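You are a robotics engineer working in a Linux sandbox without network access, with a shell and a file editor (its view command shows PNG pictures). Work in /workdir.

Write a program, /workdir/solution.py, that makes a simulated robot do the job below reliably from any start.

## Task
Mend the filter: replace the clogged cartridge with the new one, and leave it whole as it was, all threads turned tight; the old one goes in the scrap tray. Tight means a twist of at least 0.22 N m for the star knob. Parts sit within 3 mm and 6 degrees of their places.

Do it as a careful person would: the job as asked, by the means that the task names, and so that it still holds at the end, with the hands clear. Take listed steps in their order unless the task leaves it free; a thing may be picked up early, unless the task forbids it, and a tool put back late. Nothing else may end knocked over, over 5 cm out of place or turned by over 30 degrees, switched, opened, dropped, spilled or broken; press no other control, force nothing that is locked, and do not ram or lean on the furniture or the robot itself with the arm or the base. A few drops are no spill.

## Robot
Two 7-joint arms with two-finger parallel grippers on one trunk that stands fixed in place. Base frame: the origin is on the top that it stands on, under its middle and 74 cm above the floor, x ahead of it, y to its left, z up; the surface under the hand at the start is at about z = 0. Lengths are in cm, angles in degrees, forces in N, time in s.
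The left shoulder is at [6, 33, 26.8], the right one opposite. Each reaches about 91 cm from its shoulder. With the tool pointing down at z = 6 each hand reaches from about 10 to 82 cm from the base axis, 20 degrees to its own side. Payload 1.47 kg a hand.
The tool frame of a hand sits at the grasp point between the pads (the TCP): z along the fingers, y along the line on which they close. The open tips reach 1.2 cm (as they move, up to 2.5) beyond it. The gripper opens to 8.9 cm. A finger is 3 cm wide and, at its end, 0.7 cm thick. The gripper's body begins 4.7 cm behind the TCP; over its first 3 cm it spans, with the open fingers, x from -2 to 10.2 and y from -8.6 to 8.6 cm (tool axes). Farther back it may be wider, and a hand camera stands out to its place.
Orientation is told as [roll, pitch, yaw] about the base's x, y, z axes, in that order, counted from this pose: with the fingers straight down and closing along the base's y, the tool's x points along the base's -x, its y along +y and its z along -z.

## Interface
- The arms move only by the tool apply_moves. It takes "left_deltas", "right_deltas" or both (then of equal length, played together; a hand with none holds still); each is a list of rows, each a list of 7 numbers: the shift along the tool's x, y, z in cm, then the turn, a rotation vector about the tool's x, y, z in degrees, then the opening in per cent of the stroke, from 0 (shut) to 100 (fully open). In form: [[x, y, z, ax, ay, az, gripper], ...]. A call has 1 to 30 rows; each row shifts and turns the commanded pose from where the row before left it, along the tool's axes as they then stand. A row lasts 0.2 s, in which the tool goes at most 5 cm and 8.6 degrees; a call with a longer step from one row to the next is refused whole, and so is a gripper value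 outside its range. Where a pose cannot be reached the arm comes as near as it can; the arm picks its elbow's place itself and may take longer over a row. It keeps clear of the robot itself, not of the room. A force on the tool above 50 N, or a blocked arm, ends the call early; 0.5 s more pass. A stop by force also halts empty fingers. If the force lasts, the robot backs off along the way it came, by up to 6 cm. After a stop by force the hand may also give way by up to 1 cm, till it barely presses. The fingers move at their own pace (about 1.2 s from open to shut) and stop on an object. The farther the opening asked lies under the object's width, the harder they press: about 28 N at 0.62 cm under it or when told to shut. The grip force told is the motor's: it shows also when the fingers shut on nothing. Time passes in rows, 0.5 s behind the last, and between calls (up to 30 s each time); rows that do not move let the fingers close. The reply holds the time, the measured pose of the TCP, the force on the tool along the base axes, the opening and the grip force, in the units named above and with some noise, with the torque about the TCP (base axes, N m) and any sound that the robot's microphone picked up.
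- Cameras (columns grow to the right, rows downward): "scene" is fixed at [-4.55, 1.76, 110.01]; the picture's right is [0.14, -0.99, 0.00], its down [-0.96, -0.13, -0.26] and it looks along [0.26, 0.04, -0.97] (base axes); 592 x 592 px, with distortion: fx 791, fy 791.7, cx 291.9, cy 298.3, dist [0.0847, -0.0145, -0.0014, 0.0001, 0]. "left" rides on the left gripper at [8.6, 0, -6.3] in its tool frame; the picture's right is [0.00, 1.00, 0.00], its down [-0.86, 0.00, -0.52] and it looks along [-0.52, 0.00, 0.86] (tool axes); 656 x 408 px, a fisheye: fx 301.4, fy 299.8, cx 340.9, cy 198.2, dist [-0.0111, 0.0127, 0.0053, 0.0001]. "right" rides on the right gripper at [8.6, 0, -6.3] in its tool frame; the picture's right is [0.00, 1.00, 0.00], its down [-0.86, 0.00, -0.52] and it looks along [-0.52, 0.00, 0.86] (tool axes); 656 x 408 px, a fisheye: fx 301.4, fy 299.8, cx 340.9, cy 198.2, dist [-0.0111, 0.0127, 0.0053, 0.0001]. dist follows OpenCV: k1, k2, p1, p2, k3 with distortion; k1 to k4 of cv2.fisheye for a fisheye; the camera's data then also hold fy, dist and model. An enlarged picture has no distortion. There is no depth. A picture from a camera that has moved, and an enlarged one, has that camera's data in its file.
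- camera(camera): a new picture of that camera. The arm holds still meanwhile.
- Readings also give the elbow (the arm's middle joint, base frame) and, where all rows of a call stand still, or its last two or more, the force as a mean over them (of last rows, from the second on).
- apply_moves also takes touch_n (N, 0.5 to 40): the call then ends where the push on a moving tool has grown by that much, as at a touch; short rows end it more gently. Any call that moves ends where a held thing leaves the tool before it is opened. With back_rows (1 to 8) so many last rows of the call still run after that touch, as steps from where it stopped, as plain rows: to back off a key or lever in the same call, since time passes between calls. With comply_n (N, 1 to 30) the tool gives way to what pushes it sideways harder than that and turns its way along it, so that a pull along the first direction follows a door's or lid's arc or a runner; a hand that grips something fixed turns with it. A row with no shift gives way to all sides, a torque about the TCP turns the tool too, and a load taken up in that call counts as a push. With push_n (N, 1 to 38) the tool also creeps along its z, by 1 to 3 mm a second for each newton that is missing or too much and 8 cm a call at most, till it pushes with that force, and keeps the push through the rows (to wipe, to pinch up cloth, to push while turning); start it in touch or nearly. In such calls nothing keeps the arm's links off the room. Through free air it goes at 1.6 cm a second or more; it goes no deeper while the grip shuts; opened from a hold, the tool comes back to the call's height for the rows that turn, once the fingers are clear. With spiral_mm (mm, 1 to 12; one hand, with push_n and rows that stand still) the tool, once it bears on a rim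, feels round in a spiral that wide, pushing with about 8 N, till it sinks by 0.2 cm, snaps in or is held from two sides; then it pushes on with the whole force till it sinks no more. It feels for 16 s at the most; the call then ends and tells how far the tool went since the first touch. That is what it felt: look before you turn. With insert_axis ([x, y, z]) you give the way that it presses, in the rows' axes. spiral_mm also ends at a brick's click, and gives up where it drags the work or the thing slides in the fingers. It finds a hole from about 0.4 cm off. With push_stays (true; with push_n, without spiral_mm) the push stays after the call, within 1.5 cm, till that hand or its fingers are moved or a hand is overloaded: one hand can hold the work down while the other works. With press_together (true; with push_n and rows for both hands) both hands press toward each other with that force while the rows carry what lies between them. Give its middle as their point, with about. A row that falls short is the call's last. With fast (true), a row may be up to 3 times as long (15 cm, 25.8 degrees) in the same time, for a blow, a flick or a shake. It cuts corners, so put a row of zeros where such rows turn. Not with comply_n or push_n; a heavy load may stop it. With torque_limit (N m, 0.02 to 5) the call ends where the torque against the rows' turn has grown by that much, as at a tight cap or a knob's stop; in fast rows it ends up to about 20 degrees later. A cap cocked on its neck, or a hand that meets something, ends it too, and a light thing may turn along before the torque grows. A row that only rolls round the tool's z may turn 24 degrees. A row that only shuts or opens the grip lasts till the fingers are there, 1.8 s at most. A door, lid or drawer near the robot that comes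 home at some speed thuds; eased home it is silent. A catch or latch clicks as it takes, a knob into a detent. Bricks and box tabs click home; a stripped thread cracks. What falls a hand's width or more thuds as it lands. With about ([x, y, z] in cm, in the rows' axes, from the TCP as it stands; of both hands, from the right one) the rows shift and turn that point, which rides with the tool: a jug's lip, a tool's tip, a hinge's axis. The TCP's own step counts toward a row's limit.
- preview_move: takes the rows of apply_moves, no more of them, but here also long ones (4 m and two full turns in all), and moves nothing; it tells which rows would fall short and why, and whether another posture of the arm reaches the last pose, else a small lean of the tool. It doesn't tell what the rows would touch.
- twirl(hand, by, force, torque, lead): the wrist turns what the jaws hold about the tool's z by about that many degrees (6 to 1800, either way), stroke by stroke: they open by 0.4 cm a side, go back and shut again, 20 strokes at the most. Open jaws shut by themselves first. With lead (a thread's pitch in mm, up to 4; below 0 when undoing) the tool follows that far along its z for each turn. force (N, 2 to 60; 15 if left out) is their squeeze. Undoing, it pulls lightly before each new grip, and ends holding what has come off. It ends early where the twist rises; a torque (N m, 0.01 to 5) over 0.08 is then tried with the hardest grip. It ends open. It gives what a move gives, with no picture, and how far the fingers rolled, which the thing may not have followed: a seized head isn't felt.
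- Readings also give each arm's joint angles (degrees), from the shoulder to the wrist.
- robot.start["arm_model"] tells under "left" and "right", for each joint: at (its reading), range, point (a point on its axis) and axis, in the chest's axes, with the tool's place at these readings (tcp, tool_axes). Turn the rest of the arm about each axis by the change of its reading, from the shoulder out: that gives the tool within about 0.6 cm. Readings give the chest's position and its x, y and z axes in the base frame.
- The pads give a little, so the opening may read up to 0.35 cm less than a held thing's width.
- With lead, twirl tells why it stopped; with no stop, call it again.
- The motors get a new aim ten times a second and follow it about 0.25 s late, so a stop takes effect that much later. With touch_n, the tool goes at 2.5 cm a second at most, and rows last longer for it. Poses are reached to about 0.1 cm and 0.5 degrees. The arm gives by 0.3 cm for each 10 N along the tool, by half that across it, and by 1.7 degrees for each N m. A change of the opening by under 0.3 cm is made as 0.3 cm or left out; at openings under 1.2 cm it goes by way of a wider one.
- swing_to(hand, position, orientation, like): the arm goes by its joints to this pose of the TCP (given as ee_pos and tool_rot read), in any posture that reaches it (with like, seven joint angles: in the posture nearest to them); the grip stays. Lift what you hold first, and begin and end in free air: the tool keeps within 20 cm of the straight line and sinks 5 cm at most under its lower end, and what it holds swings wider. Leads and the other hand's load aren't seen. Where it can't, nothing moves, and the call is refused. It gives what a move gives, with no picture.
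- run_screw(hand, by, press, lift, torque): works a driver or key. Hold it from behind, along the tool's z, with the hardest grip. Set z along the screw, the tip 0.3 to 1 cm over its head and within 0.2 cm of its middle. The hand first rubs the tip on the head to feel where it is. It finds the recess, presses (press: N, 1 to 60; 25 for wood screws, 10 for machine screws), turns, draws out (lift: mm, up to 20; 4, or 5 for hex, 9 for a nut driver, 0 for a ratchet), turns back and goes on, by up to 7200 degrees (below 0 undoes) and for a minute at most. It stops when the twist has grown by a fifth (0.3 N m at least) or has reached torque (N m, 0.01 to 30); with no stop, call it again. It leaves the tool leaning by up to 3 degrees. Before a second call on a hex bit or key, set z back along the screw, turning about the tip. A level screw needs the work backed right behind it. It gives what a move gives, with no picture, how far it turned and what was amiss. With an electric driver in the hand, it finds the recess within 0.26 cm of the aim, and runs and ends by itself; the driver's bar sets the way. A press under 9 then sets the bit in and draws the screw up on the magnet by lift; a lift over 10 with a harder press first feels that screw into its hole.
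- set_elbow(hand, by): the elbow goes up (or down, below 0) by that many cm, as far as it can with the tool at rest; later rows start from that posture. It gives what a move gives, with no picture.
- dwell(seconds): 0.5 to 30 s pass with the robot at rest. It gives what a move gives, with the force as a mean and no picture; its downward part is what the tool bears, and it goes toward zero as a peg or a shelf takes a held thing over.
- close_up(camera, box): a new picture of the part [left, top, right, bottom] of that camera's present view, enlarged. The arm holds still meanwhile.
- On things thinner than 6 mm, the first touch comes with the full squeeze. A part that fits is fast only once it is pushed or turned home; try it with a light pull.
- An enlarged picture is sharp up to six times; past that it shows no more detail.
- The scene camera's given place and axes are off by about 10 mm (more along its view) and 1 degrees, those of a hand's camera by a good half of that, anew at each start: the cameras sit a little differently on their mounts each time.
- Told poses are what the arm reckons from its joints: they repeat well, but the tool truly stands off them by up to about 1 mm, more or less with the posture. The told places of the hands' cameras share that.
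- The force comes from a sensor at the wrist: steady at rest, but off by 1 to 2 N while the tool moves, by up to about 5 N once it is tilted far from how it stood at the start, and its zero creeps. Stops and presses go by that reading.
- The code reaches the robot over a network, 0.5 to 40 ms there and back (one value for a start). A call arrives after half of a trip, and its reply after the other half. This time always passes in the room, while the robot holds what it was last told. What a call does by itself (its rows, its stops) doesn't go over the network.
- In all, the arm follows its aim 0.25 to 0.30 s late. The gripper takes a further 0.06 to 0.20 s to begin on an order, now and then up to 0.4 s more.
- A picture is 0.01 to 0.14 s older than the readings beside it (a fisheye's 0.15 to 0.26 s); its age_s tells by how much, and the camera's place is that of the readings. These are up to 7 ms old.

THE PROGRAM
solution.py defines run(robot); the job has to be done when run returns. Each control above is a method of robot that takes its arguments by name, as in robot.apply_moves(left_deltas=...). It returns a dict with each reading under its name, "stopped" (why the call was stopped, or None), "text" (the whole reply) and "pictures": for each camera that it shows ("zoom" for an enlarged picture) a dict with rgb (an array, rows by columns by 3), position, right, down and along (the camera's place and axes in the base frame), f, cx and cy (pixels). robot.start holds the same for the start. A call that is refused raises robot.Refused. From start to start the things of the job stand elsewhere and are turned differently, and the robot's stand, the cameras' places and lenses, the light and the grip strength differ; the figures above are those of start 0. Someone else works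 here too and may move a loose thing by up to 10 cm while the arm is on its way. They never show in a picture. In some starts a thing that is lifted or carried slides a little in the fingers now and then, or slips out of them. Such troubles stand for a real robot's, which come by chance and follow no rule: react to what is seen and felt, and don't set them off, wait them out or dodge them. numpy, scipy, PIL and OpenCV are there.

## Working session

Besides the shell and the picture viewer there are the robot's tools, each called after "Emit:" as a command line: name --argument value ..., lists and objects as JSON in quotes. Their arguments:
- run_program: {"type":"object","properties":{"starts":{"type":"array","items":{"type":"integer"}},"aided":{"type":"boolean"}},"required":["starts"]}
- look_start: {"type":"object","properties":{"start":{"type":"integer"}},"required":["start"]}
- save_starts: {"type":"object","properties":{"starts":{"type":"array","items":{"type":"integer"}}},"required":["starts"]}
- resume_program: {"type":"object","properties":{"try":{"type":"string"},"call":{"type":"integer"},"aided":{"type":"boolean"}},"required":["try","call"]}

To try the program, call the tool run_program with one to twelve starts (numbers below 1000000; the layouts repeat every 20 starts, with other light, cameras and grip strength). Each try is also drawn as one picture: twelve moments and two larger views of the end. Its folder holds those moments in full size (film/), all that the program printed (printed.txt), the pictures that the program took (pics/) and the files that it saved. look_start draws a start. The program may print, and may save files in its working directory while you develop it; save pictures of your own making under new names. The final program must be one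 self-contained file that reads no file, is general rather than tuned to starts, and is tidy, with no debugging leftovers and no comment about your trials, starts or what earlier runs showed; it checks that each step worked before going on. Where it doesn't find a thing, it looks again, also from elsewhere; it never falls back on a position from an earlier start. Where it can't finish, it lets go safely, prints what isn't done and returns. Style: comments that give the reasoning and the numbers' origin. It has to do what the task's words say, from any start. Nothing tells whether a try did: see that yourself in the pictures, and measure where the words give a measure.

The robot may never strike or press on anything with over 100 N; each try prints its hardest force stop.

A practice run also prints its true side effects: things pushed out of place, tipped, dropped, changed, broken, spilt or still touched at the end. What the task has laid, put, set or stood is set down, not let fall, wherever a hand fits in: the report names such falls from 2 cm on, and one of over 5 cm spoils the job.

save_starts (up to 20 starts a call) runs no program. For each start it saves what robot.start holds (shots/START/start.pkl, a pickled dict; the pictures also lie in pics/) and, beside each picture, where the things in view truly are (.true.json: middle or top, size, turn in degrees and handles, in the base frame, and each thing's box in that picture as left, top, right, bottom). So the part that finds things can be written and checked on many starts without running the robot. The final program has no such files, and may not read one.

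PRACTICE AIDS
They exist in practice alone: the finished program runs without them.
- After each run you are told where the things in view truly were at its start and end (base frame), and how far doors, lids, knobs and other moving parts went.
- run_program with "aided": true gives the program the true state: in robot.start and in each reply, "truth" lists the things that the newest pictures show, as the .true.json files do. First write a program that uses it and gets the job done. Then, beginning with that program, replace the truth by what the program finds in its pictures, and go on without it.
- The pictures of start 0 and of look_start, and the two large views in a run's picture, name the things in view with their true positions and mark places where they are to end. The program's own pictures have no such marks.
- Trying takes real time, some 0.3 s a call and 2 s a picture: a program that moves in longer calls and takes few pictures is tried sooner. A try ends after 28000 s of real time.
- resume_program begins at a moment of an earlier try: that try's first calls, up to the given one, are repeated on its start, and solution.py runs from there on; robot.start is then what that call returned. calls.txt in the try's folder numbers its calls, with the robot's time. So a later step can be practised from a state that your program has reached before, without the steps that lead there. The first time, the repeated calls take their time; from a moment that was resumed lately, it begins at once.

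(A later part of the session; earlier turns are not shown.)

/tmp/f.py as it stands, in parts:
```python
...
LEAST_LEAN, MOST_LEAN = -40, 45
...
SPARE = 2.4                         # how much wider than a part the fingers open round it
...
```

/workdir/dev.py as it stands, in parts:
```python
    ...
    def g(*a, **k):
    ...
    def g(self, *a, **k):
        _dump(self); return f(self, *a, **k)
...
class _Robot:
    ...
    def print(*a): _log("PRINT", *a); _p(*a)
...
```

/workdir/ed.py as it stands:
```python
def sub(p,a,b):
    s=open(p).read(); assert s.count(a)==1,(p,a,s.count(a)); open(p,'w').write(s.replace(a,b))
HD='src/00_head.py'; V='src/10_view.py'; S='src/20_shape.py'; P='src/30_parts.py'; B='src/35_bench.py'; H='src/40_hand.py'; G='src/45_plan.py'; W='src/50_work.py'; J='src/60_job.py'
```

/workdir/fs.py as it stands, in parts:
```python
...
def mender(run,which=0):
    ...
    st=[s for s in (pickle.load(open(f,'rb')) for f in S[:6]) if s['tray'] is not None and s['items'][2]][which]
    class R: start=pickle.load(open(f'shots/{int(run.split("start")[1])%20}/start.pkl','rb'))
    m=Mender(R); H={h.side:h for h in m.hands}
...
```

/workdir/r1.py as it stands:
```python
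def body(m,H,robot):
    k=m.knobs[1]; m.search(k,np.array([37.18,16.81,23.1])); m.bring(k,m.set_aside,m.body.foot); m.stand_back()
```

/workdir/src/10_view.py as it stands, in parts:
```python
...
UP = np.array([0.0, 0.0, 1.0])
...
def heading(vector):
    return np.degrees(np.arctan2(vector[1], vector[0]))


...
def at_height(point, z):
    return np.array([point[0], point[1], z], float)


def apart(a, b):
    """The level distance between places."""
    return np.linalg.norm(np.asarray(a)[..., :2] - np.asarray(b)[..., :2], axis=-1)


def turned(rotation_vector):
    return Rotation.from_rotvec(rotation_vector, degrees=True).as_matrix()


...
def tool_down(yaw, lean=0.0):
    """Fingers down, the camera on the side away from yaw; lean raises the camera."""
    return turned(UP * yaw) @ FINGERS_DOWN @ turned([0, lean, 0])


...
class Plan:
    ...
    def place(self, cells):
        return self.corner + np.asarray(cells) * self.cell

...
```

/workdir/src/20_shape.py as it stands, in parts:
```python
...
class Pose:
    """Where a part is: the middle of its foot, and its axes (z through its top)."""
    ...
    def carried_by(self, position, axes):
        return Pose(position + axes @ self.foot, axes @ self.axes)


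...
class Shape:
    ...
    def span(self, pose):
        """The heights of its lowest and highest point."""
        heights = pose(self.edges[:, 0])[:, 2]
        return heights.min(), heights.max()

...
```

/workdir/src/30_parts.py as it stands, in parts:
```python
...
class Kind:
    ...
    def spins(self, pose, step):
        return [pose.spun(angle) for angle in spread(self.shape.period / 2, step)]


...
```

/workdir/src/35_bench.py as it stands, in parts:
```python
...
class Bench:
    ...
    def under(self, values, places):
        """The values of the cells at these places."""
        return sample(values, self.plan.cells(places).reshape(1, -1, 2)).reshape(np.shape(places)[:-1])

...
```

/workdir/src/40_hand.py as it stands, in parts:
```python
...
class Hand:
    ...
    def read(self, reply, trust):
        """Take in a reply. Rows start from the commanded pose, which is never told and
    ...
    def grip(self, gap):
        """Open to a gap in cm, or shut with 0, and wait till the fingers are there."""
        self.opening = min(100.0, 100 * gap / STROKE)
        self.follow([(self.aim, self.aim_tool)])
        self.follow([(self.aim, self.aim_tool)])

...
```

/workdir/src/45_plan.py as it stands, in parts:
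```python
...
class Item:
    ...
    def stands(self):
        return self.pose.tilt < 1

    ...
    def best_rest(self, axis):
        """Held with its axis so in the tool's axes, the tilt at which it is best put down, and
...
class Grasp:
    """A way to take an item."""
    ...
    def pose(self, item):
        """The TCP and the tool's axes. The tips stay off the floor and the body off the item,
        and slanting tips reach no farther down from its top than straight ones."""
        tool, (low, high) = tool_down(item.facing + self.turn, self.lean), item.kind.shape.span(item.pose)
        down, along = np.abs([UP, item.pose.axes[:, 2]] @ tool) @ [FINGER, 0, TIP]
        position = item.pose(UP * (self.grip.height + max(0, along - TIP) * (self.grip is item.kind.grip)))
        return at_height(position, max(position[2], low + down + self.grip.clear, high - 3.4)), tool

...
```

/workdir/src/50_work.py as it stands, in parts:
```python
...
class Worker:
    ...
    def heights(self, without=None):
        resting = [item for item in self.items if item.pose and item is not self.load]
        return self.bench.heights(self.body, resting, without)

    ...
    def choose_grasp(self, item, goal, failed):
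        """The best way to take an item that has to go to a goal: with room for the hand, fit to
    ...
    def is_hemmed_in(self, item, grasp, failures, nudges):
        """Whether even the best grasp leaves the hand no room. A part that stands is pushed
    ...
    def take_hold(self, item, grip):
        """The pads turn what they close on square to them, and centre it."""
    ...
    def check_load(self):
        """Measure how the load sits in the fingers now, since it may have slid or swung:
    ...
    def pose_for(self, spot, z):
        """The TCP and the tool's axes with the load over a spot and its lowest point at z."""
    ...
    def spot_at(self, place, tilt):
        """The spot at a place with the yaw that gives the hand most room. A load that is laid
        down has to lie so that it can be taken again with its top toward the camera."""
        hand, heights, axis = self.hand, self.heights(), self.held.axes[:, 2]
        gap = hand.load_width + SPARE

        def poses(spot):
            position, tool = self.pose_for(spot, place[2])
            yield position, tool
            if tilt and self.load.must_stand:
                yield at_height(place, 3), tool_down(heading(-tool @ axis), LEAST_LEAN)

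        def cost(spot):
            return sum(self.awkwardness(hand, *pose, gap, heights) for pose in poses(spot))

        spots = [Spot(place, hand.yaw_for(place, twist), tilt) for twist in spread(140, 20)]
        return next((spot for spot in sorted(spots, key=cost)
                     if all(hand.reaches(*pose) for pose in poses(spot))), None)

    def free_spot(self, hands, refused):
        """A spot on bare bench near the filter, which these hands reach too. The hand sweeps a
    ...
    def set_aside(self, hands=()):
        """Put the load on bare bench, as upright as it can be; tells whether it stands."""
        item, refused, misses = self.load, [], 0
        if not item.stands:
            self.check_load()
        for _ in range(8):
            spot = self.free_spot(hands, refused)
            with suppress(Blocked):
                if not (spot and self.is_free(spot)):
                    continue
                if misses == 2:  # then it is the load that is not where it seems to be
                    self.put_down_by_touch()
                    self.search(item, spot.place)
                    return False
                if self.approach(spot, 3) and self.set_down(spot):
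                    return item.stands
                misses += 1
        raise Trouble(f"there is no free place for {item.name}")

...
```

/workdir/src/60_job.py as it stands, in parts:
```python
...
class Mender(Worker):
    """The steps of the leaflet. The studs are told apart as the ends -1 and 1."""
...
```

```bash
cd /workdir; ./ev 051 150 6; sed -n '/pick(cover/,$p' runs/051_start162/log.txt | grep -vE "elbow|swing\(" | cut -c1-200 | head -130
```

```text
== 051_start161 1481.3 #502 p89  END cpu 39.356099973
== 051_start162 1529.6 #633 p122 END cpu 322.666835204
 760.2 #225 p44  STOP apply_moves stopped in row 1 (right hand): the held thing left the tool; the commanded pose is now the measured one
 760.2 #225 p44  SOUND heard: thud
 762.5 #227 p44  search(cover, [26.98, -50.07, 22.98])
 936.5 #265 p53  check_load() -> False held P[2.51, 0.0, 0.41] tilt 90.6 spin -180 lean -89.4 gap 6.85
 948.3 #276 p56  check_load() -> False held P[2.51, 0.0, 0.41] tilt 90.6 spin -180 lean -89.4 gap 6.85
 960.3 #283 p58  check_load() -> False held P[2.51, 0.0, 0.41] tilt 90.6 spin -180 lean -89.4 gap 6.85
== 051_start163 1649.5 #602 p101 END cpu 93.759223834
 729.8 #228 p44  STOP apply_moves stopped in row 18 (left hand): the held thing left the tool; the commanded pose is now the measured one
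 729.8 #228 p44  !! fd Slipped 
 731.9 #230 p44  search(cover, [31.06, 41.87, 14.59])
1038.3 #423 p76  STOP apply_moves stopped in row 11 (left hand): the held thing left the tool; the commanded pose is now the measured one
1038.3 #423 p76  SOUND heard: thud
1040.6 #425 p76  search(second, [26.1, 17.09, 22.98])
== 051_start164 1461.6 #479 p85  END cpu 38.536072531
== 051_start165 1771.0 #632 p111 END cpu 133.68895444
 917.8 #351 p67  SOUND heard: thud
 918.2 #352 p67  STOP apply_moves stopped in row 1 (left hand): the held thing left the tool; the commanded pose is now the measured one
 920.5 #354 p67  search(cover, [45.13, 35.84, 25.86])
 986.3 #377 p72  check_load() -> False held P[-1.74, -0.0, -1.1] tilt 43.6 spin 0 lean 136.4 gap 6.85
1040.8 #409 p79  STOP apply_moves stopped in row 8 (left hand): the held thing left the tool; the commanded pose is now the measured one
1040.8 #409 p79  SOUND heard: thud
== 051_start166 1552.8 #526 p93  END cpu 41.111652499
 879.5 #327 p63  fit_load -> False 
== 051_start167 1619.9 #540 p91  END cpu 47.341368041
 443.8 #149 p31  STOP apply_moves stopped in row 23 (left hand): the held thing left the tool; the commanded pose is now the measured one
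 443.8 #149 p31  !! fd Slipped 
 446.3 #151 p31  search(first, [36.13, 28.96, 12.17])
== 051_start168 1478.5 #478 p84  END cpu 36.972206061
== 051_start169 1847.3 #663 p112 END cpu 155.271403135
 434.7 #140 p29  STOP apply_moves stopped in row 29 (left hand): the held thing left the tool; the commanded pose is now the measured one
 434.7 #140 p29  SOUND heard: thud
 437.1 #142 p29  search(first, [35.53, 21.96, 22.98])
 835.3 #263 p49  STOP apply_moves stopped in row 14 (left hand): the held thing left the tool; the commanded pose is now the measured one
 835.3 #263 p49  SOUND heard: thud
 835.3 #263 p49  !! fd Slipped 
== 051_start170 1520.2 #488 p89  END cpu 44.655185003
 956.2 #364 p70  close_on(second, G(left h2.8 turn 160 lean 0)) -> False 
 969.3 #371 p71  search(second, [42.99, 26.0, 2.0])
== 051_start171 1549.7 #535 p91  END cpu 41.835018515
 898.8 #341 p63  fit_load -> False 
== 051_start172 1466.2 #476 p84  END cpu 36.80207348
 721.5 #197 p40  pick(cover, [29.01, -3.03, 0.0])
 721.5 #197 p40   choose_grasp(cover, [29.01, -3.03, 0.0], ()) -> G(right h10.8 turn 180 lean 0) 
 729.9 #202 p40   feel_down(20.70, 0.50) -> False [29.03, -3.01, 20.69] gap 4.96 rolled 
 730.9 #204 p41   fit_standing(rise=1.00) -> (P[29.01, -2.88, 2.39] tilt 0.0 spin 90, 0.77) 
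 739.1 #209 p41    feel_down(13.19, 0.50) -> False [29.04, -2.88, 13.2] gap 4.96 rolled 
 740.1 #211 p42    fit_standing(rise=1.00) -> (P[29.0, -2.88, 2.39] tilt 0.0 spin 90, 0.70) 
 747.7 #217 p42   close_on(cover, G(right h10.8 turn 180 lean 0)) -> True 
 747.7 #217 p42  set_aside()
 747.7 #217 p42   free_spot((), ()) -> S([27.0, -50.0, 0.0] yaw 141 tilt 0) 
 758.7 #224 p44    fit_held() -> (P[26.7, -49.9, 11.93] tilt 2.1 spin -44, 0.74) 
 758.7 #224 p44   check_load() -> True held P[-0.13, 0.09, 11.06] tilt 178.1 spin 6 lean 0.7 gap 2.48
 760.2 #225 p44   STOP apply_moves stopped in row 1 (right hand): the held thing left the tool; the commanded pose is now the measured one
 760.2 #225 p44   SOUND heard: thud
 760.2 #225 p44  !! set_aside Slipped 
 762.5 #227 p44  search(cover, [26.98, -50.07, 22.98])
 767.4 #233 p46    fit_lying() -> (P[37.44, -50.67, 3.43] tilt 89.6 spin 87, 0.47) TRUE filter off [-0.02, 0.08, -0.13] tilt 88
 767.4 #233 p46   fit_fallen([37.4, -43.6, 8.1], (0)) -> (P[37.44, -50.67, 3.43] tilt 89.6 spin 87, 0.47) TRUE filter off [-0.02, 0.08, -0.13] tilt 88
 798.4 #235 p47    fit_lying() -> (P[15.31, 55.61, 4.15] tilt 88.5 spin 4, 0.33) TRUE cartri off [-2.75, 44.35, 1.09] tilt 0
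 798.4 #235 p47   fit_fallen([27.8, 40.4, 8.1], (0)) -> (P[15.31, 55.61, 4.15] tilt 88.5 spin 4, 0.33) TRUE cartri off [-2.75, 44.35, 1.09] tilt 0
 829.4 #237 p48    fit_lying() -> (P[48.37, 50.1, 6.46] tilt 111.3 spin 96, 0.14) TRUE star k off [11.76, 42.07, 3.05] tilt 0
 829.4 #237 p48   fit_fallen([48.2, 40.4, 8.1], (0)) -> (P[48.37, 50.1, 6.46] tilt 111.3 spin 96, 0.14) TRUE star k off [11.76, 42.07, 3.05] tilt 0
 868.5 #243 p50    fit_lying() -> (P[37.58, -50.78, 4.38] tilt 95.4 spin 87, 0.58) TRUE filter off [0.13, -0.06, 0.29] tilt 88
 868.5 #243 p50   fit_fallen([36.6, -42.0, 8.1], (0)) -> (P[37.58, -50.78, 4.38] tilt 95.4 spin 87, 0.58) TRUE filter off [0.13, -0.06, 0.29] tilt 88
 868.5 #243 p50  pick(cover, [29.01, -3.03, 0.0])
 868.5 #243 p50   choose_grasp(cover, [29.01, -3.03, 0.0], ()) -> G(right h2.5 turn 0 lean 0) 
 915.0 #249 p50   feel_down(11.81, 0.50) -> False [37.75, -48.38, 11.8] gap 8.08 rolled 
 916.0 #251 p51   fit_lying() -> (P[37.47, -50.45, 3.41] tilt 89.4 spin 87, 0.49) TRUE filter off [0.01, 0.29, -0.14] tilt 88
 926.0 #254 p51    feel_down(3.78, 0.20) -> False [37.61, -48.0, 3.72] gap 8.13 rolled 
 934.1 #261 p51   close_on(cover, G(right h2.5 turn 0 lean 0)) -> True 
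 934.1 #261 p51  set_aside()
 935.1 #263 p52    fit_held() -> (P[37.42, -50.33, 6.31] tilt 88.9 spin 87, 0.39) 
 936.5 #265 p53    fit_held() -> (P[37.64, -49.72, 5.81] tilt 89.1 spin 87, 0.39) 
 936.5 #265 p53   check_load() -> False held P[2.51, 0.0, 0.41] tilt 90.6 spin -180 lean -89.4 gap 6.85
 936.5 #265 p53   free_spot((), ()) -> S([52.0, -49.0, 0.0] yaw 61 tilt 88) 
 946.9 #274 p55    fit_held() -> (P[49.42, -53.52, 22.45] tilt 85.3 spin 61, 0.42) 
 948.3 #276 p56    fit_held() -> (P[49.8, -53.03, 22.21] tilt 86.9 spin 61, 0.45) 
 948.3 #276 p56   check_load() -> False held P[2.51, 0.0, 0.41] tilt 90.6 spin -180 lean -89.4 gap 6.85
 957.9 #279 p56   feel_down(6.91, 0.50) -> False [50.75, -51.39, 6.76] gap 6.85 rolled 
 957.9 #279 p56   set_down(S([52.0, -49.0, 0.0] yaw 61 tilt 88))
 959.0 #281 p57     fit_held() -> (P[49.48, -53.74, 6.72] tilt 88.5 spin 61, 0.43) 
 960.3 #283 p58     fit_held() -> (P[49.86, -53.05, 5.83] tilt 87.0 spin 61, 0.44) 
 960.3 #283 p58    check_load() -> False held P[2.51, 0.0, 0.41] tilt 90.6 spin -180 lean -89.4 gap 6.85
 960.3 #283 p58    lower(S([52.0, -49.0, 0.0] yaw 61 tilt 88), 2.00)
 967.5 #287 p58     feel_down(3.31, 0.20) -> True [50.77, -51.41, 3.89] gap 6.85 rolled 
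 968.5 #289 p59      fit_held() -> (P[49.5, -53.75, 3.86] tilt 88.8 spin 61, 0.38) 
 969.9 #291 p60      fit_held() -> (P[50.35, -52.26, 2.98] tilt 88.2 spin 61, 0.38) 
 969.9 #291 p60     check_load() -> False held P[2.51, 0.0, 0.41] tilt 90.6 spin -180 lean -89.4 gap 6.85
 969.9 #291 p60    lower -> -0.05 
 969.9 #291 p60    let_go()
 975.4 #296 p61    fit_lying() -> (P[49.54, -53.67, 3.34] tilt 88.3 spin 61, 0.00) TRUE filter off [0.2, 0.21, -0.1] tilt 88
 975.4 #296 p61    search(cover, [52.0, -49.0, 0.0])
 986.5 #303 p63      fit_lying() -> (P[49.48, -53.76, 4.04] tilt 91.6 spin 61, 0.51) TRUE filter off [0.13, 0.12, 0.29] tilt 88
 986.5 #303 p63     fit_fallen([54.2, -46.8, 8.1], (0)) -> (P[49.48, -53.76, 4.04] tilt 91.6 spin 61, 0.51) TRUE filter off [0.13, 0.12, 0.29] tilt 88
 986.5 #303 p63   set_down -> True 
 986.5 #303 p63  set_aside -> False 
 986.5 #303 p63  pick(cover, [29.01, -3.03, 0.0])
 986.5 #303 p63   choose_grasp(cover, [29.01, -3.03, 0.0], ()) -> G(right h10.8 turn 180 lean 0) 
1028.8 #308 p63   feel_down(11.63, 0.50) -> False [54.73, -44.34, 11.61] gap 3.87 rolled 
1029.8 #310 p64   fit_lying() -> (P[49.43, -53.72, 3.56] tilt 89.4 spin 61, 0.65) TRUE filter off [0.12, 0.15, 0.02] tilt 88
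1039.9 #313 p64    feel_down(3.95, 0.20) -> False [54.75, -44.28, 3.86] gap 3.84 rolled 
1045.0 #317 p64   close_on(cover, G(right h10.8 turn 180 lean 0)) -> True 
1045.0 #317 p64  set_aside()
1046.0 #319 p65    fit_held() -> (P[49.42, -53.78, 6.67] tilt 90.4 spin 60, 0.59) 
1046.0 #319 p65   check_load() -> True held P[-10.88, 0.0, 0.18] tilt 89.4 spin -0 lean 90.6 gap 2.4
1046.0 #319 p65   free_spot((), ()) -> S([53.0, -48.0, 0.0] yaw 162 tilt 88) 
1058.0 #328 p67    fit_held() -> (P[48.0, -46.35, 22.57] tilt 87.4 spin -18, 0.56) 
1058.0 #328 p67   check_load() -> True held P[-10.94, -0.11, 0.3] tilt 90.1 spin -0 lean 89.9 gap 2.4
1066.9 #331 p67   feel_down(7.11, 0.50) -> False [58.23, -49.85, 7.13] gap 2.4 rolled 
1066.9 #331 p67   set_down(S([53.0, -48.0, 0.0] yaw 162 tilt 88))
1067.9 #333 p68     fit_held() -> (P[47.92, -46.45, 6.52] tilt 88.0 spin -18, 0.63) 
1067.9 #333 p68    check_load() -> True held P[-10.89, -0.14, 0.29] tilt 90.1 spin -0 lean 89.9 gap 2.4
1067.9 #333 p68    lower(S([53.0, -48.0, 0.0] yaw 162 tilt 88), 2.00)
1075.7 #338 p68     feel_down(3.50, 0.20) -> True [58.25, -49.85, 3.89] gap 2.4 rolled 
1076.7 #340 p69      fit_held() -> (P[47.9, -46.34, 3.55] tilt 89.6 spin -18, 0.56) 
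1076.7 #340 p69     check_load() -> True held P[-10.91, -0.13, -0.01] tilt 88.5 spin -0 lean 91.5 gap 2.4
1076.7 #340 p69    lower -> -0.10 
1076.7 #340 p69    let_go()
1081.6 #345 p70    fit_lying() -> (P[47.88, -46.31, 3.41] tilt 88.8 spin -18, 0.58) TRUE filter off [0.07, 0.25, -0.08] tilt 88
1081.6 #345 p70   set_down -> True 
1081.6 #345 p70  set_aside -> False 
1081.6 #345 p70  pick(cover, [29.01, -3.03, 0.0])
1081.6 #345 p70   choose_grasp(cover, [29.01, -3.03, 0.0], ()) -> G(right h10.8 turn 180 lean 0) 
1092.8 #351 p70   feel_down(11.37, 0.50) -> False [58.12, -49.68, 11.23] gap 3.92 rolled 
1093.8 #353 p71   fit_lying() -> (P[47.89, -46.34, 3.35] tilt 88.5 spin -18, 0.64) TRUE filter off [0.08, 0.23, -0.11] tilt 88
1106.8 #359 p71    feel_down(3.85, 0.20) -> False [58.17, -49.7, 3.78] gap 3.92 rolled 
1111.8 #363 p71   close_on(cover, G(right h10.8 turn 180 lean 0)) -> True 
1111.8 #363 p71  set_aside()
1112.8 #365 p72    fit_held() -> (P[47.83, -46.36, 6.4] tilt 88.8 spin -18, 0.55) 
1114.2 #367 p73    fit_held() -> (P[47.88, -46.36, 6.6] tilt 90.1 spin -18, 0.57) 
1114.2 #367 p73   check_load() -> True held P[-10.8, -0.09, 0.19] tilt 90.0 spin 0 lean 90.0 gap 2.4
1114.2 #367 p73   free_spot((), ()) -> S([53.0, -48.0, 0.0] yaw 162 tilt 88) 
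1121.9 #374 p75    fit_held() -> (P[47.92, -46.25, 22.67] tilt 87.9 spin -18, 0.55) 
1123.3 #376 p76    fit_held() -> (P[47.93, -46.26, 22.69] tilt 88.0 spin -18, 0.55) 
1123.3 #376 p76   check_load() -> False held P[-10.8, -0.09, 0.19] tilt 90.0 spin 0 lean 90.0 gap 2.4
1133.1 #379 p76   feel_down(7.01, 0.50) -> False [58.23, -49.74, 7.04] gap 2.4 rolled 
1133.1 #379 p76   set_down(S([53.0, -48.0, 0.0] yaw 162 tilt 88))
1134.1 #381 p77     fit_held() -> (P[47.94, -46.41, 6.52] tilt 88.3 spin -17, 0.57) 
1134.1 #381 p77    check_load() -> True held P[-10.84, -0.09, 0.18] tilt 89.7 spin 0 lean 90.3 gap 2.4
1134.1 #381 p77    lower(S([53.0, -48.0, 0.0] yaw 162 tilt 88), 2.00)
1141.5 #386 p77     feel_down(3.45, 0.20) -> True [58.32, -49.83, 3.79] gap 2.4 rolled 
1142.6 #388 p78      fit_held() -> (P[47.99, -46.39, 3.44] tilt 88.8 spin -18, 0.56) 
1144.0 #390 p79      fit_held() -> (P[48.02, -46.37, 3.57] tilt 89.8 spin -18, 0.56) 
1144.0 #390 p79     check_load() -> False held P[-10.84, -0.09, 0.18] tilt 89.7 spin 0 lean 90.3 gap 2.4
1144.0 #390 p79    lower -> -0.23 
1144.0 #390 p79    let_go()
1149.8 #395 p80    fit_lying() -> (P[47.99, -46.48, 3.32] tilt 88.3 spin -17, 0.61) TRUE filter off [0.0, 0.26, -0.13] tilt 88
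1149.8 #395 p80   set_down -> True 
1149.8 #395 p80  set_aside -> False 
1149.8 #395 p80  pick(cover, [29.01, -3.03, 0.0])
1149.8 #395 p80   choose_grasp(cover, [29.01, -3.03, 0.0], ()) -> G(right h10.8 turn 180 lean 0) 
1160.7 #400 p80   feel_down(11.35, 0.50) -> False [58.25, -49.62, 11.41] gap 3.92 rolled 
1161.7 #402 p81   fit_lying() -> (P[48.01, -46.48, 3.45] tilt 88.9 spin -17, 0.64) TRUE filter off [0.03, 0.26, -0.05] tilt 88
1172.8 #406 p81    feel_down(3.90, 0.20) -> False [58.32, -49.69, 3.82] gap 3.92 rolled 
1177.7 #410 p81   close_on(cover, G(right h10.8 turn 180 lean 0)) -> True 
1177.7 #410 p81  set_aside()
1178.7 #412 p82    fit_held() -> (P[47.97, -46.41, 6.51] tilt 89.3 spin -17, 0.56) 
1178.7 #412 p82   check_load() -> True held P[-10.88, -0.05, 0.33] tilt 90.7 spin -0 lean 89.3 gap 2.4
1178.7 #412 p82   free_spot((), ()) -> S([53.0, -48.0, 0.0] yaw 162 tilt 88) 
1185.6 #419 p84    fit_held() -> (P[48.05, -46.37, 22.86] tilt 89.5 spin -18, 0.57) 
1185.6 #419 p84   check_load() -> True held P[-10.84, -0.11, 0.13] tilt 89.6 spin -0 lean 90.4 gap 2.4
1194.5 #422 p84   feel_down(7.01, 0.50) -> False [58.36, -49.75, 7.05] gap 2.4 rolled 
1194.5 #422 p84   set_down(S([53.0, -48.0, 0.0] yaw 162 tilt 88))
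1195.5 #424 p85     fit_held() -> (P[48.1, -46.39, 6.48] tilt 88.3 spin -18, 0.56) 
1195.5 #424 p85    check_load() -> True held P[-10.81, -0.08, 0.14] tilt 89.3 spin -0 lean 90.7 gap 2.4
1195.5 #424 p85    lower(S([53.0, -48.0, 0.0] yaw 162 tilt 88), 2.00)
1201.2 #427 p85     feel_down(3.49, 0.20) -> True [58.28, -49.75, 3.88] gap 2.4 rolled 
1202.2 #429 p86      fit_held() -> (P[48.04, -46.42, 3.52] tilt 89.3 spin -18, 0.57) 
1202.2 #429 p86     check_load() -> True held P[-10.81, -0.09, -0.11] tilt 88.2 spin -0 lean 91.8 gap 2.4
1202.2 #429 p86    lower -> -0.09 
1202.2 #429 p86    let_go()
```

```bash
cd /workdir && python - <<'EOF'
from ed import *
sub(W, '''        hand, heights, axis = self.hand, self.heights(), self.held.axes[:, 2]
        gap = hand.load_width + SPARE

        def poses(spot):
            position, tool = self.pose_for(spot, place[2])
            yield position, tool
            if tilt and self.load.must_stand:
                yield at_height(place, 3), tool_down(heading(-tool @ axis), LEAST_LEAN)
''','''        hand, item, heights = self.hand, self.load, self.heights()
        gap, retake = hand.load_width + SPARE, Grasp(hand, item.kind.grip, 180, LEAST_LEAN)

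        def poses(spot):
            position, tool = self.pose_for(spot, place[2])
            yield position, tool
            laid = replace(item, pose=self.held.carried_by(position, tool))
            if item.must_stand and laid.lies:
                yield retake.pose(laid)
''')
sub(W, '''        """Put the load on bare bench, as upright as it can be; tells whether it stands."""
        item, refused, misses = self.load, [], 0
        if not item.stands:
            self.check_load()
''','''        """Put the load on bare bench, as upright as it can be; tells whether it stands. One that
        could not be stood up from where it lay is not laid there again."""
        item, refused, misses = self.load, [], 0
        if not item.stands:
            self.check_load()
            if item.best_rest(self.held.axes[:, 2])[0]:
                refused.append(item.middle)
''')
EOF
cat mkres.py; cat r1.py; ls runs/051_start162/state_*
```

```text
"""mkres.py RUN CALL body.py -> solution.py for a resume: rebuilds the Mender's state."""
import sys,glob,re,base64,pickle,zlib,os
for f in sorted(glob.glob('/workdir/src/*.py')): exec(open(f).read())
from dv import *
run_,call,body=sys.argv[1],int(sys.argv[2]),sys.argv[3]
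S=[f for f in glob.glob(f'runs/{run_}/state_*.pkl') if int(f.split('_')[-1][:-4])<=call]
if S: st=pickle.load(open(max(S,key=lambda f:int(f.split('_')[-1][:-4])),'rb'))
else:
    L=open(f'runs/{run_}/log.txt').read().split('\n'); st={'mount':{},'bodies':{},'items':[None]*5,'hand':None}
    pics=sorted(glob.glob(f'runs/{run_}/pics/*.png')); b=Bench()
    for l in L:
        m=re.search(r'p(\d+) +calibrate -> None P\[(.*?)\] tilt 0.0 spin (\S+) \[(.*)\]',l)
        if m:
            side=[p for p in pics[int(m[1]):] if 'zoom' not in p][0].split('_')[-1][:-4]
            st['mount'][side]=np.array(m[4].split(),float); st['bodies'][side]=(eval(m[2]),turned(UP*float(m[3])))
        m=re.search(r'spot_tray.*True (\[.*\])',l)
        if m: st['tray']=np.array(eval(m[1]))
    for p in [p for p in pics[4:40] if 'zoom' not in p][:9]: b.survey(View(load_pic(p),st['mount'][p.split('_')[-1][:-4]]))
    st['bare'],st['red']=b.bare,b.red
blob=base64.b64encode(zlib.compress(pickle.dumps(st))).decode()
src=''.join(open(f).read() for f in sorted(glob.glob('src/*.py')))+open('dev.py').read()
src+=f'''
import base64,zlib
def _run(robot):
    st=_pk.loads(zlib.decompress(base64.b64decode("{blob}")))
    _S["n"]={call}
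    lens=_pk.loads(zlib.decompress(base64.b64decode(_LENS)))
    robot.start=dict(robot.start); robot.start["pictures"]={{s:lens[s][0] for s in lens}}
    if "arm_model" not in robot.start: robot.start["arm_model"]=_pk.loads(zlib.decompress(base64.b64decode(_ARM)))
    robot.start["pictures"]["scene"]={{"position":[_S["n"]]}}; m=Mender(robot); H={{h.side:h for h in m.hands}}
    for s,h in H.items():
        h.lens,h.lens_tool=lens[s]
        h.lens["rgb"]=np.zeros((408,656,3),np.uint8)
        if s in st["mount"]: h.mount=st["mount"][s]
        if s in st["bodies"]: m.body=m.bodies[h]=Pose(*st["bodies"][s])
    m.bench.bare,m.bench.red,m.tray=st["bare"],st["red"],st["tray"]
    for it,p in zip(m.items,st["items"]): it.pose=p and Pose(*p)
    m.hand=H.get(st["hand"])
    body(m,H,robot)
'''
lens={}
s0=pickle.load(open(f'shots/{int(run_.split("start")[1])%20}/start.pkl','rb'))
if 'lens' in st: lens=st['lens']
else:
    class R: start=s0
    for s in('left','right'):
        h=Hand(R,s); lens[s]=({k:v for k,v in h.lens.items() if k!='rgb'},h.lens_tool)
src+='_ARM="'+base64.b64encode(zlib.compress(pickle.dumps(st.get('arm',s0['arm_model'])))).decode()+'"\n'
src+='_LENS="'+base64.b64encode(zlib.compress(pickle.dumps(lens))).decode()+'"\n'+open(body).read()
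open('solution.py','w').write(src)
def body(m,H,robot):
    k=m.knobs[1]; m.search(k,np.array([37.18,16.81,23.1])); m.bring(k,m.set_aside,m.body.foot); m.stand_back()
runs/051_start162/state_117.pkl
runs/051_start162/state_155.pkl
runs/051_start162/state_197.pkl
runs/051_start162/state_227.pkl
runs/051_start162/state_243.pkl
runs/051_start162/state_296.pkl
runs/051_start162/state_303.pkl
runs/051_start162/state_345.pkl
runs/051_start162/state_395.pkl
runs/051_start162/state_434.pkl
runs/051_start162/state_479.pkl
runs/051_start162/state_521.pkl
runs/051_start162/state_541.pkl
runs/051_start162/state_547.pkl
runs/051_start162/state_589.pkl
```

```bash
cd /workdir && cat > tp.py <<'EOF'
"""offline planning loop: tp.py seed n"""
import glob,sys,pickle,time
exec("".join(open(f).read() for f in sorted(glob.glob("src/*.py"))))
rng=np.random.default_rng(int(sys.argv[1]))
runs=sorted(glob.glob('runs/05[01]_start*'))
class R: pass
def make(run,k):
    S=sorted(glob.glob(run+'/state_*.pkl'),key=lambda f:int(f.split('_')[-1][:-4])); st=pickle.load(open(S[min(k,len(S)-1)],'rb'))
    r=R(); r.start=pickle.load(open(f'shots/{int(run.split("start")[1])%20}/start.pkl','rb')); r.start['arm_model']=st['arm']
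    m=Mender(r); H={h.side:h for h in m.hands}
    for s,b in st['bodies'].items(): m.body=m.bodies[H[s]]=Pose(*b)
    m.bench.bare,m.bench.red,m.tray=st['bare'],st['red'],st['tray']
    for it,p in zip(m.items,st['items']): it.pose=p and Pose(*p)
    m.hand=H[st['hand']]; return m
def rest_pose(kind,tilt,place,bearing):
    poses=kind.spins(Pose([0,0,0],turned([tilt,0,0])),10); mid=UP*kind.middle
    rises=[p(mid)[2]-kind.shape.span(p)[0] for p in poses]; i=int(np.argmin(rises))
    axes=turned(UP*bearing)@poses[i].axes
    return Pose(at_height(place,rises[i])-axes@mid,axes)
for n in range(int(sys.argv[2])):
    run=rng.choice(runs); m=make(run,4); item=[m.cover,m.cover,m.new,m.knobs[1]][rng.integers(4)]
    room=m.bench.room(m.heights(without=item)>0)
    while 1:
        place=np.r_[rng.uniform(10,65),rng.uniform(-60,60),0]
        if m.bench.under(room,place)>item.kind.reach+3 and min(apart(place,h.shoulder) for h in m.hands)>15: break
    tilt=rng.choice([t for t in item.kind.rests if t]); item.pose=rest_pose(item.kind,tilt,place,rng.uniform(0,360))
    out=f'{run[5:]} {item.name[4:9]} t{tilt} {place[:2].round()} f{item.facing:.0f}:'; t0=time.time()
    for it in range(6):
        try: g=m.choose_grasp(item,m.body.foot,[])
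        except Trouble as e: out+=' OUT'; break
        h=m.hand=g.hand; h.position,h.tool=g.pose(item); hem=m.is_hemmed_in(item,g,0,0); m.take_hold(item,g.grip)
        refused=[item.middle] if item.best_rest(m.held.axes[:,2])[0] else []
        spot=next((s for s in (m.free_spot((),refused) for _ in range(8)) if s),None)
        if not spot: out+=' NOSPOT'; break
        p=m.held.carried_by(*m.pose_for(spot,0)); m.load=None
        out+=f' [{h.side[0]} h{g.grip.height} t{g.turn} l{g.lean}{" HEM" if hem else ""} ->{spot.place[:2].astype(int)} {p.tilt:.0f}]'
        if spot.tilt==0: out+=' OK' if p.tilt<20 else ' BADTILT'; break
        item.pose=rest_pose(item.kind,spot.tilt,p(UP*item.kind.middle),heading(p.axes[:,2])+90)
    else: out+=' LOOP'
    print(out,f'{time.time()-t0:.0f}s',flush=True)
EOF
(OMP_NUM_THREADS=1 timeout 400 python tp.py 1 40 > tp1.txt 2>&1 &) ; OMP_NUM_THREADS=1 timeout 400 python tp.py 2 40 > tp2.txt 2>&1; sleep 5; cat tp1.txt tp2.txt | cut -c1-230
```

```text
050_start160 new c t180 [ 62. -43.] f0: [r h0.9 t240 l-40 ->[ 41 -28] 95] [r h5.5 t180 l-40 ->[ 41 -28] 5] OK 1s
051_start171 secon t90 [ 56. -11.] f108: [r h2.8 t0 l0 ->[ 49 -16] 65] [r h2.8 t180 l-28 ->[ 49 -15] 0] OK 0s
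050_start151 cover t88 [ 51. -26.] f-97: [r h10.8 t180 l-40 ->[ 52 -17] 3] OK 0s
050_start160 new c t180 [ 25. -41.] f0: [r h0.9 t180 l-40 ->[ 41 -28] 95] [r h5.5 t180 l-40 ->[ 41 -28] 5] OK 1s
050_start159 new c t90 [16. 15.] f131: [l h0.9 t0 l0 ->[29 46] 90] [l h5.5 t180 l-40 ->[29 46] 5] OK 0s
051_start167 secon t180 [12.  3.] f0: [l h0.6 t100 l-40 ->[37 32] 95] [l h2.8 t180 l-40 ->[37 32] 5] OK 0s
050_start157 cover t88 [45. 42.] f4: [l h10.8 t180 l-40 ->[46 39] 3] OK 0s
051_start163 cover t135 [ 51. -42.] f-155: [r h2.5 t0 l15 ->[ 42 -24] 88] [r h10.8 t180 l-40 ->[ 42 -24] 3] OK 0s
050_start150 new c t180 [ 53. -37.] f0: [r h0.9 t180 l-40 ->[ 48 -43] 95] [r h5.5 t180 l-40 ->[ 50 -37] 5] OK 1s
051_start168 cover t88 [57. 43.] f-134: [l h10.8 t180 l-40 ->[47 31] 3] OK 0s
050_start156 cover t88 [ 56. -26.] f140: [r h10.8 t180 l-40 ->[ 51 -24] 3] OK 0s
050_start154 secon t180 [ 63. -42.] f0: [r h0.6 t240 l-40 ->[ 47 -35] 95] [r h2.8 t180 l-40 ->[ 47 -35] 5] OK 1s
050_start157 secon t90 [61. 39.] f148: [l h2.8 t180 l-40 ->[43 37] 5] OK 0s
051_start170 cover t88 [ 55. -40.] f45: [r h10.8 t180 l0 ->[ 49 -45] 88] [r h10.8 t180 l-40 ->[ 51 -40] 3] OK 1s
051_start167 cover t135 [ 48. -39.] f-88: [r h2.5 t180 l0 ->[ 47 -28] 90] [r h10.8 t180 l-40 ->[ 47 -28] 3] OK 0s
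050_start158 new c t90 [ 33. -47.] f138: [r h5.5 t0 l0 ->[ 47 -45] 90] [r h5.5 t180 l-40 ->[ 47 -45] 5] OK 0s
051_start167 cover t88 [21. 60.] f2: [l h10.8 t180 l-40 ->[40 52] 3] OK 0s
050_start154 cover t88 [ 48. -45.] f45: [r h10.8 t180 l-40 ->[ 50 -37] 3] OK 0s
050_start150 cover t135 [42. 41.] f41: [l h2.5 t180 l0 ->[53 39] 90] [l h10.8 t180 l-40 ->[53 39] 3] OK 1s
051_start166 cover t88 [42. 57.] f-171: [l h10.8 t180 l-40 ->[30 45] 3] OK 0s
050_start152 secon t65 [ 38. -51.] f-13: [r h2.8 t180 l-28 ->[ 48 -33] 0] OK 0s
050_start160 cover t88 [31. 57.] f135: [l h10.8 t180 l-40 ->[46 51] 3] OK 0s
051_start168 new c t180 [32. 53.] f0: [l h0.9 t220 l-40 ->[39 45] 95] [l h5.5 t180 l-40 ->[39 45] 5] OK 1s
050_start153 new c t180 [26. 30.] f0: [l h0.9 t180 l-40 ->[22 54] 95] [l h5.5 t180 l-40 ->[22 54] 5] OK 0s
051_start166 cover t88 [27. 60.] f-144: [l h10.8 t0 l0 ->[30 45] 88] [l h10.8 t180 l-40 ->[30 45] 3] OK 1s
050_start155 cover t135 [14. 56.] f104: [l h2.5 t180 l0 ->[31 41] 90] [l h10.8 t180 l-40 ->[31 41] 3] OK 0s
051_start161 secon t180 [18.  1.] f0: [r h0.6 t200 l-40 ->[ 52 -24] 95] [r h2.8 t180 l-40 ->[ 52 -24] 5] OK 1s
050_start152 secon t65 [40. -6.] f-105: [r h2.8 t0 l30 ->[ 48 -33] 0] OK 0s
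050_start155 secon t180 [56. 53.] f0: [l h0.6 t260 l-40 ->[50 31] 95] [l h2.8 t180 l-40 ->[50 31] 5] OK 1s
050_start145 new c t90 [15. 12.] f4: [r h3.2 t180 l-40 ->[ 44 -33] 5] OK 0s
051_start164 cover t135 [15. 56.] f32: [l h2.5 t180 l0 ->[45 50] 90] [l h10.8 t180 l-40 ->[45 50] 3] OK 1s
051_start167 secon t65 [ 58. -10.] f-60: [r h2.8 t180 l-28 ->[ 46 -25] 0] OK 1s
051_start170 secon t65 [ 44. -46.] f78: [r h2.8 t180 l-28 ->[ 50 -37] 0] OK 0s
050_start151 secon t65 [14. 56.] f142: [l h2.8 t180 l-28 ->[31 27] 0] OK 0s
051_start171 secon t90 [29. 31.] f-30: [l h2.8 t180 l0 ->[41 52] 65] [l h2.8 t180 l-28 ->[31 27] 0] OK 0s
050_start150 secon t65 [40.  7.] f90: [r h2.8 t180 l-15 ->[ 50 -37] 5] OK 0s
050_start157 cover t88 [ 42. -52.] f-14: [r h10.8 t180 l-40 ->[ 57 -29] 3] OK 0s
050_start150 secon t65 [ 30. -53.] f140: [r h1.5 t90 l0 ->[ 50 -37] 89] [r h2.8 t180 l-40 ->[ 50 -37] 5] OK 0s
050_start151 cover t88 [ 54. -28.] f-153: [r h10.8 t0 l0 ->[ 52 -17] 88] [r h10.8 t180 l-40 ->[ 52 -17] 3] OK 0s
050_start155 cover t135 [ 44. -36.] f-2: [r h2.5 t180 l0 ->[ 35 -37] 90] [r h10.8 t180 l0 ->[ 45 -39] 88] [r h10.8 t180 l-40 ->[ 38 -36] 3] OK 1s
051_start169 cover t135 [ 50. -37.] f9: [r h2.5 t180 l0 ->[ 44 -32] 90] [r h10.8 t180 l-40 ->[ 45 -32] 3] OK 1s
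050_start150 cover t135 [59. 33.] f25: [l h2.5 t180 l0 ->[53 39] 90] [l h10.8 t180 l-40 ->[53 39] 3] OK 1s
051_start170 secon t180 [ 16. -47.] f0: [r h0.6 t160 l-40 ->[ 50 -37] 95] [r h2.8 t180 l-40 ->[ 50 -37] 5] OK 1s
050_start153 new c t180 [ 21. -39.] f0: [r h0.9 t160 l-40 ->[ 38 -27] 95] [r h5.5 t180 l-40 ->[ 38 -27] 5] OK 1s
051_start167 new c t90 [44.  0.] f-180: [l h5.5 t0 l0 ->[38 43] 90] [l h5.5 t180 l-40 ->[38 43] 5] OK 0s
051_start171 cover t135 [ 63. -33.] f158: [r h2.5 t0 l15 ->[ 52 -17] 88] [r h10.8 t180 l-40 ->[ 52 -17] 3] OK 0s
051_start172 new c t180 [ 16. -53.] f0: [r h0.9 t200 l-40 ->[ 48 -34] 95] [r h5.5 t180 l-40 ->[ 48 -34] 5] OK 1s
051_start172 cover t88 [26. 49.] f-104: [l h10.8 t0 l0 ->[34 47] 88] [l h10.8 t180 l-40 ->[29 46] 3] OK 0s
050_start155 cover t135 [47. 48.] f-164: [l h2.5 t0 l15 ->[31 41] 88] [l h10.8 t180 l-40 ->[31 41] 3] OK 0s
051_start169 cover t88 [ 49. -37.] f108: [r h10.8 t180 l-40 ->[ 45 -32] 3] OK 0s
051_start162 cover t88 [60. 21.] f3: [l h10.8 t180 l0 ->[32 30] 88] [l h10.8 t180 l-40 ->[32 30] 3] OK 0s
050_start153 cover t88 [63. 53.] f-2: [l h10.8 t0 l0 ->[22 55] 88] [l h10.8 t180 l-40 ->[22 55] 3] OK 1s
050_start159 new c t180 [15. -4.] f0: [r h0.9 t260 l-40 ->[ 49 -33] 95] [r h5.5 t180 l-40 ->[ 49 -33] 5] OK 1s
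051_start163 cover t135 [ 59. -31.] f-35: [r h2.5 t180 l0 ->[ 42 -24] 90] [r h10.8 t180 l-40 ->[ 42 -24] 3] OK 0s
051_start171 cover t135 [41. 55.] f176: [l h2.5 t0 l15 ->[22 54] 88] [l h10.8 t180 l-40 ->[22 54] 3] OK 0s
051_start166 cover t135 [46. 54.] f-35: [l h2.5 t180 l0 ->[30 45] 90] [l h10.8 t180 l-40 ->[30 45] 3] OK 0s
050_start153 new c t180 [56. 56.] f0: [l h0.9 t260 l-40 ->[22 54] 95] [l h5.5 t180 l-40 ->[22 54] 5] OK 1s
050_start145 new c t180 [ 49. -32.] f0: [r h0.9 t160 l-40 ->[ 42 -35] 95] [r h5.5 t180 l-40 ->[ 44 -33] 5] OK 1s
050_start152 new c t180 [ 59. -31.] f0: [r h0.9 t140 l-40 ->[ 49 -34] 95] [r h5.5 t180 l-40 ->[ 49 -34] 5] OK 1s
050_start160 secon t65 [ 36. -38.] f-162: [r h2.8 t180 l-40 ->[ 41 -28] 0] OK 0s
051_start164 new c t90 [26. 57.] f152: [l h5.5 t180 l-40 ->[25 51] 5] OK 0s
050_start157 secon t180 [ 25. -59.] f0: [r h0.6 t220 l-40 ->[ 46 -45] 95] [r h2.8 t180 l-40 ->[ 46 -45] 5] OK 2s
050_start154 secon t90 [ 19. -42.] f125: [r h2.8 t0 l-15 ->[ 47 -35] 65] [r h2.8 t0 l30 ->[ 47 -35] 0] OK 1s
050_start159 secon t180 [ 30. -49.] f0: [r h0.6 t160 l-40 ->[ 49 -33] 95] [r h2.8 t180 l-40 ->[ 49 -33] 5] OK 1s
051_start161 cover t135 [ 35. -27.] f6: [r h2.5 t180 l0 ->[24 13] 90] [l h10.8 t0 l0 ->[21  6] 88] [r h10.8 t180 l-40 ->[24 13] 3] OK 1s
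050_start159 cover t135 [ 51. -38.] f18: [r h2.5 t180 l0 ->[ 59 -39] 90] [r h10.8 t180 l-40 ->[ 51 -36] 3] OK 1s
050_start156 cover t88 [22. 47.] f-110: [l h10.8 t0 l0 ->[46 46] 88] [l h10.8 t180 l-40 ->[46 46] 3] OK 0s
050_start156 secon t65 [ 49. -19.] f87: [r h2.8 t180 l-15 ->[ 48 -21] 5] OK 0s
050_start150 cover t135 [43. 50.] f84: [l h2.5 t180 l0 ->[53 39] 90] [l h10.8 t180 l-40 ->[53 39] 3] OK 1s
051_start171 cover t135 [37. 54.] f-170: [l h2.5 t0 l15 ->[22 54] 88] [l h10.8 t180 l-40 ->[22 54] 3] OK 0s
051_start164 cover t88 [ 55. -19.] f-2: [r h10.8 t180 l0 ->[ 46 -20] 88] [r h10.8 t180 l-40 ->[ 48 -18] 3] OK 0s
050_start157 secon t65 [36. 42.] f-173: [l h2.8 t0 l0 ->[43 37] 65] [l h2.8 t180 l-28 ->[43 37] 0] OK 0s
051_start161 new c t90 [17. 13.] f19: [r h3.2 t180 l0 ->[ 52 -24] 90] [r h5.5 t180 l-40 ->[ 52 -24] 5] OK 0s
050_start152 cover t88 [ 44. -44.] f-23: [r h10.8 t180 l-40 ->[ 50 -37] 3] OK 0s
051_start172 secon t90 [ 58. -36.] f132: [r h2.8 t180 l-40 ->[ 47 -34] 5] OK 0s
051_start168 cover t135 [48. 30.] f-133: [l h2.5 t0 l15 ->[46 39] 88] [l h10.8 t180 l-40 ->[47 31] 3] OK 0s
050_start160 secon t180 [ 24. -40.] f0: [r h0.6 t160 l-40 ->[ 41 -28] 95] [r h2.8 t180 l-40 ->[ 41 -28] 5] OK 1s
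051_start170 cover t88 [ 48. -48.] f103: [r h10.8 t180 l-40 ->[ 51 -40] 3] OK 0s
050_start154 secon t90 [ 41. -36.] f29: [r h2.8 t180 l-40 ->[ 47 -35] 5] OK 0s
050_start150 cover t135 [46. 46.] f68: [l h2.5 t180 l0 ->[53 39] 90] [l h10.8 t180 l-40 ->[53 39] 3] OK 1s
```

```bash
cd /workdir && (OMP_NUM_THREADS=1 timeout 200 python tp.py 3 400 > tp1.txt 2>&1 &) ; OMP_NUM_THREADS=1 timeout 200 python tp.py 4 400 > tp2.txt 2>&1; sleep 3; cat tp1.txt tp2.txt | wc -l;  cat tp1.txt tp2.txt | grep -v " OK " | cut -c1-260; echo; cat tp1.txt tp2.txt | awk '{n=gsub(/->/,"->"); c[n]++; if(n>3) print} END{for(k in c) print k,c[k]}' | cut -c1-260; grep -c HEM tp1.txt tp2.txt; cat shots/0/pics/*scene.true.json | python -c "
import json,sys
for t in json.load(sys.stdin): print(t if not isinstance(t,dict) else {k:v for k,v in t.items() if k in('name','size')})"
```

```text
621

1 189
2 417
3 15
tp1.txt:1
tp2.txt:0
time_s
things
```

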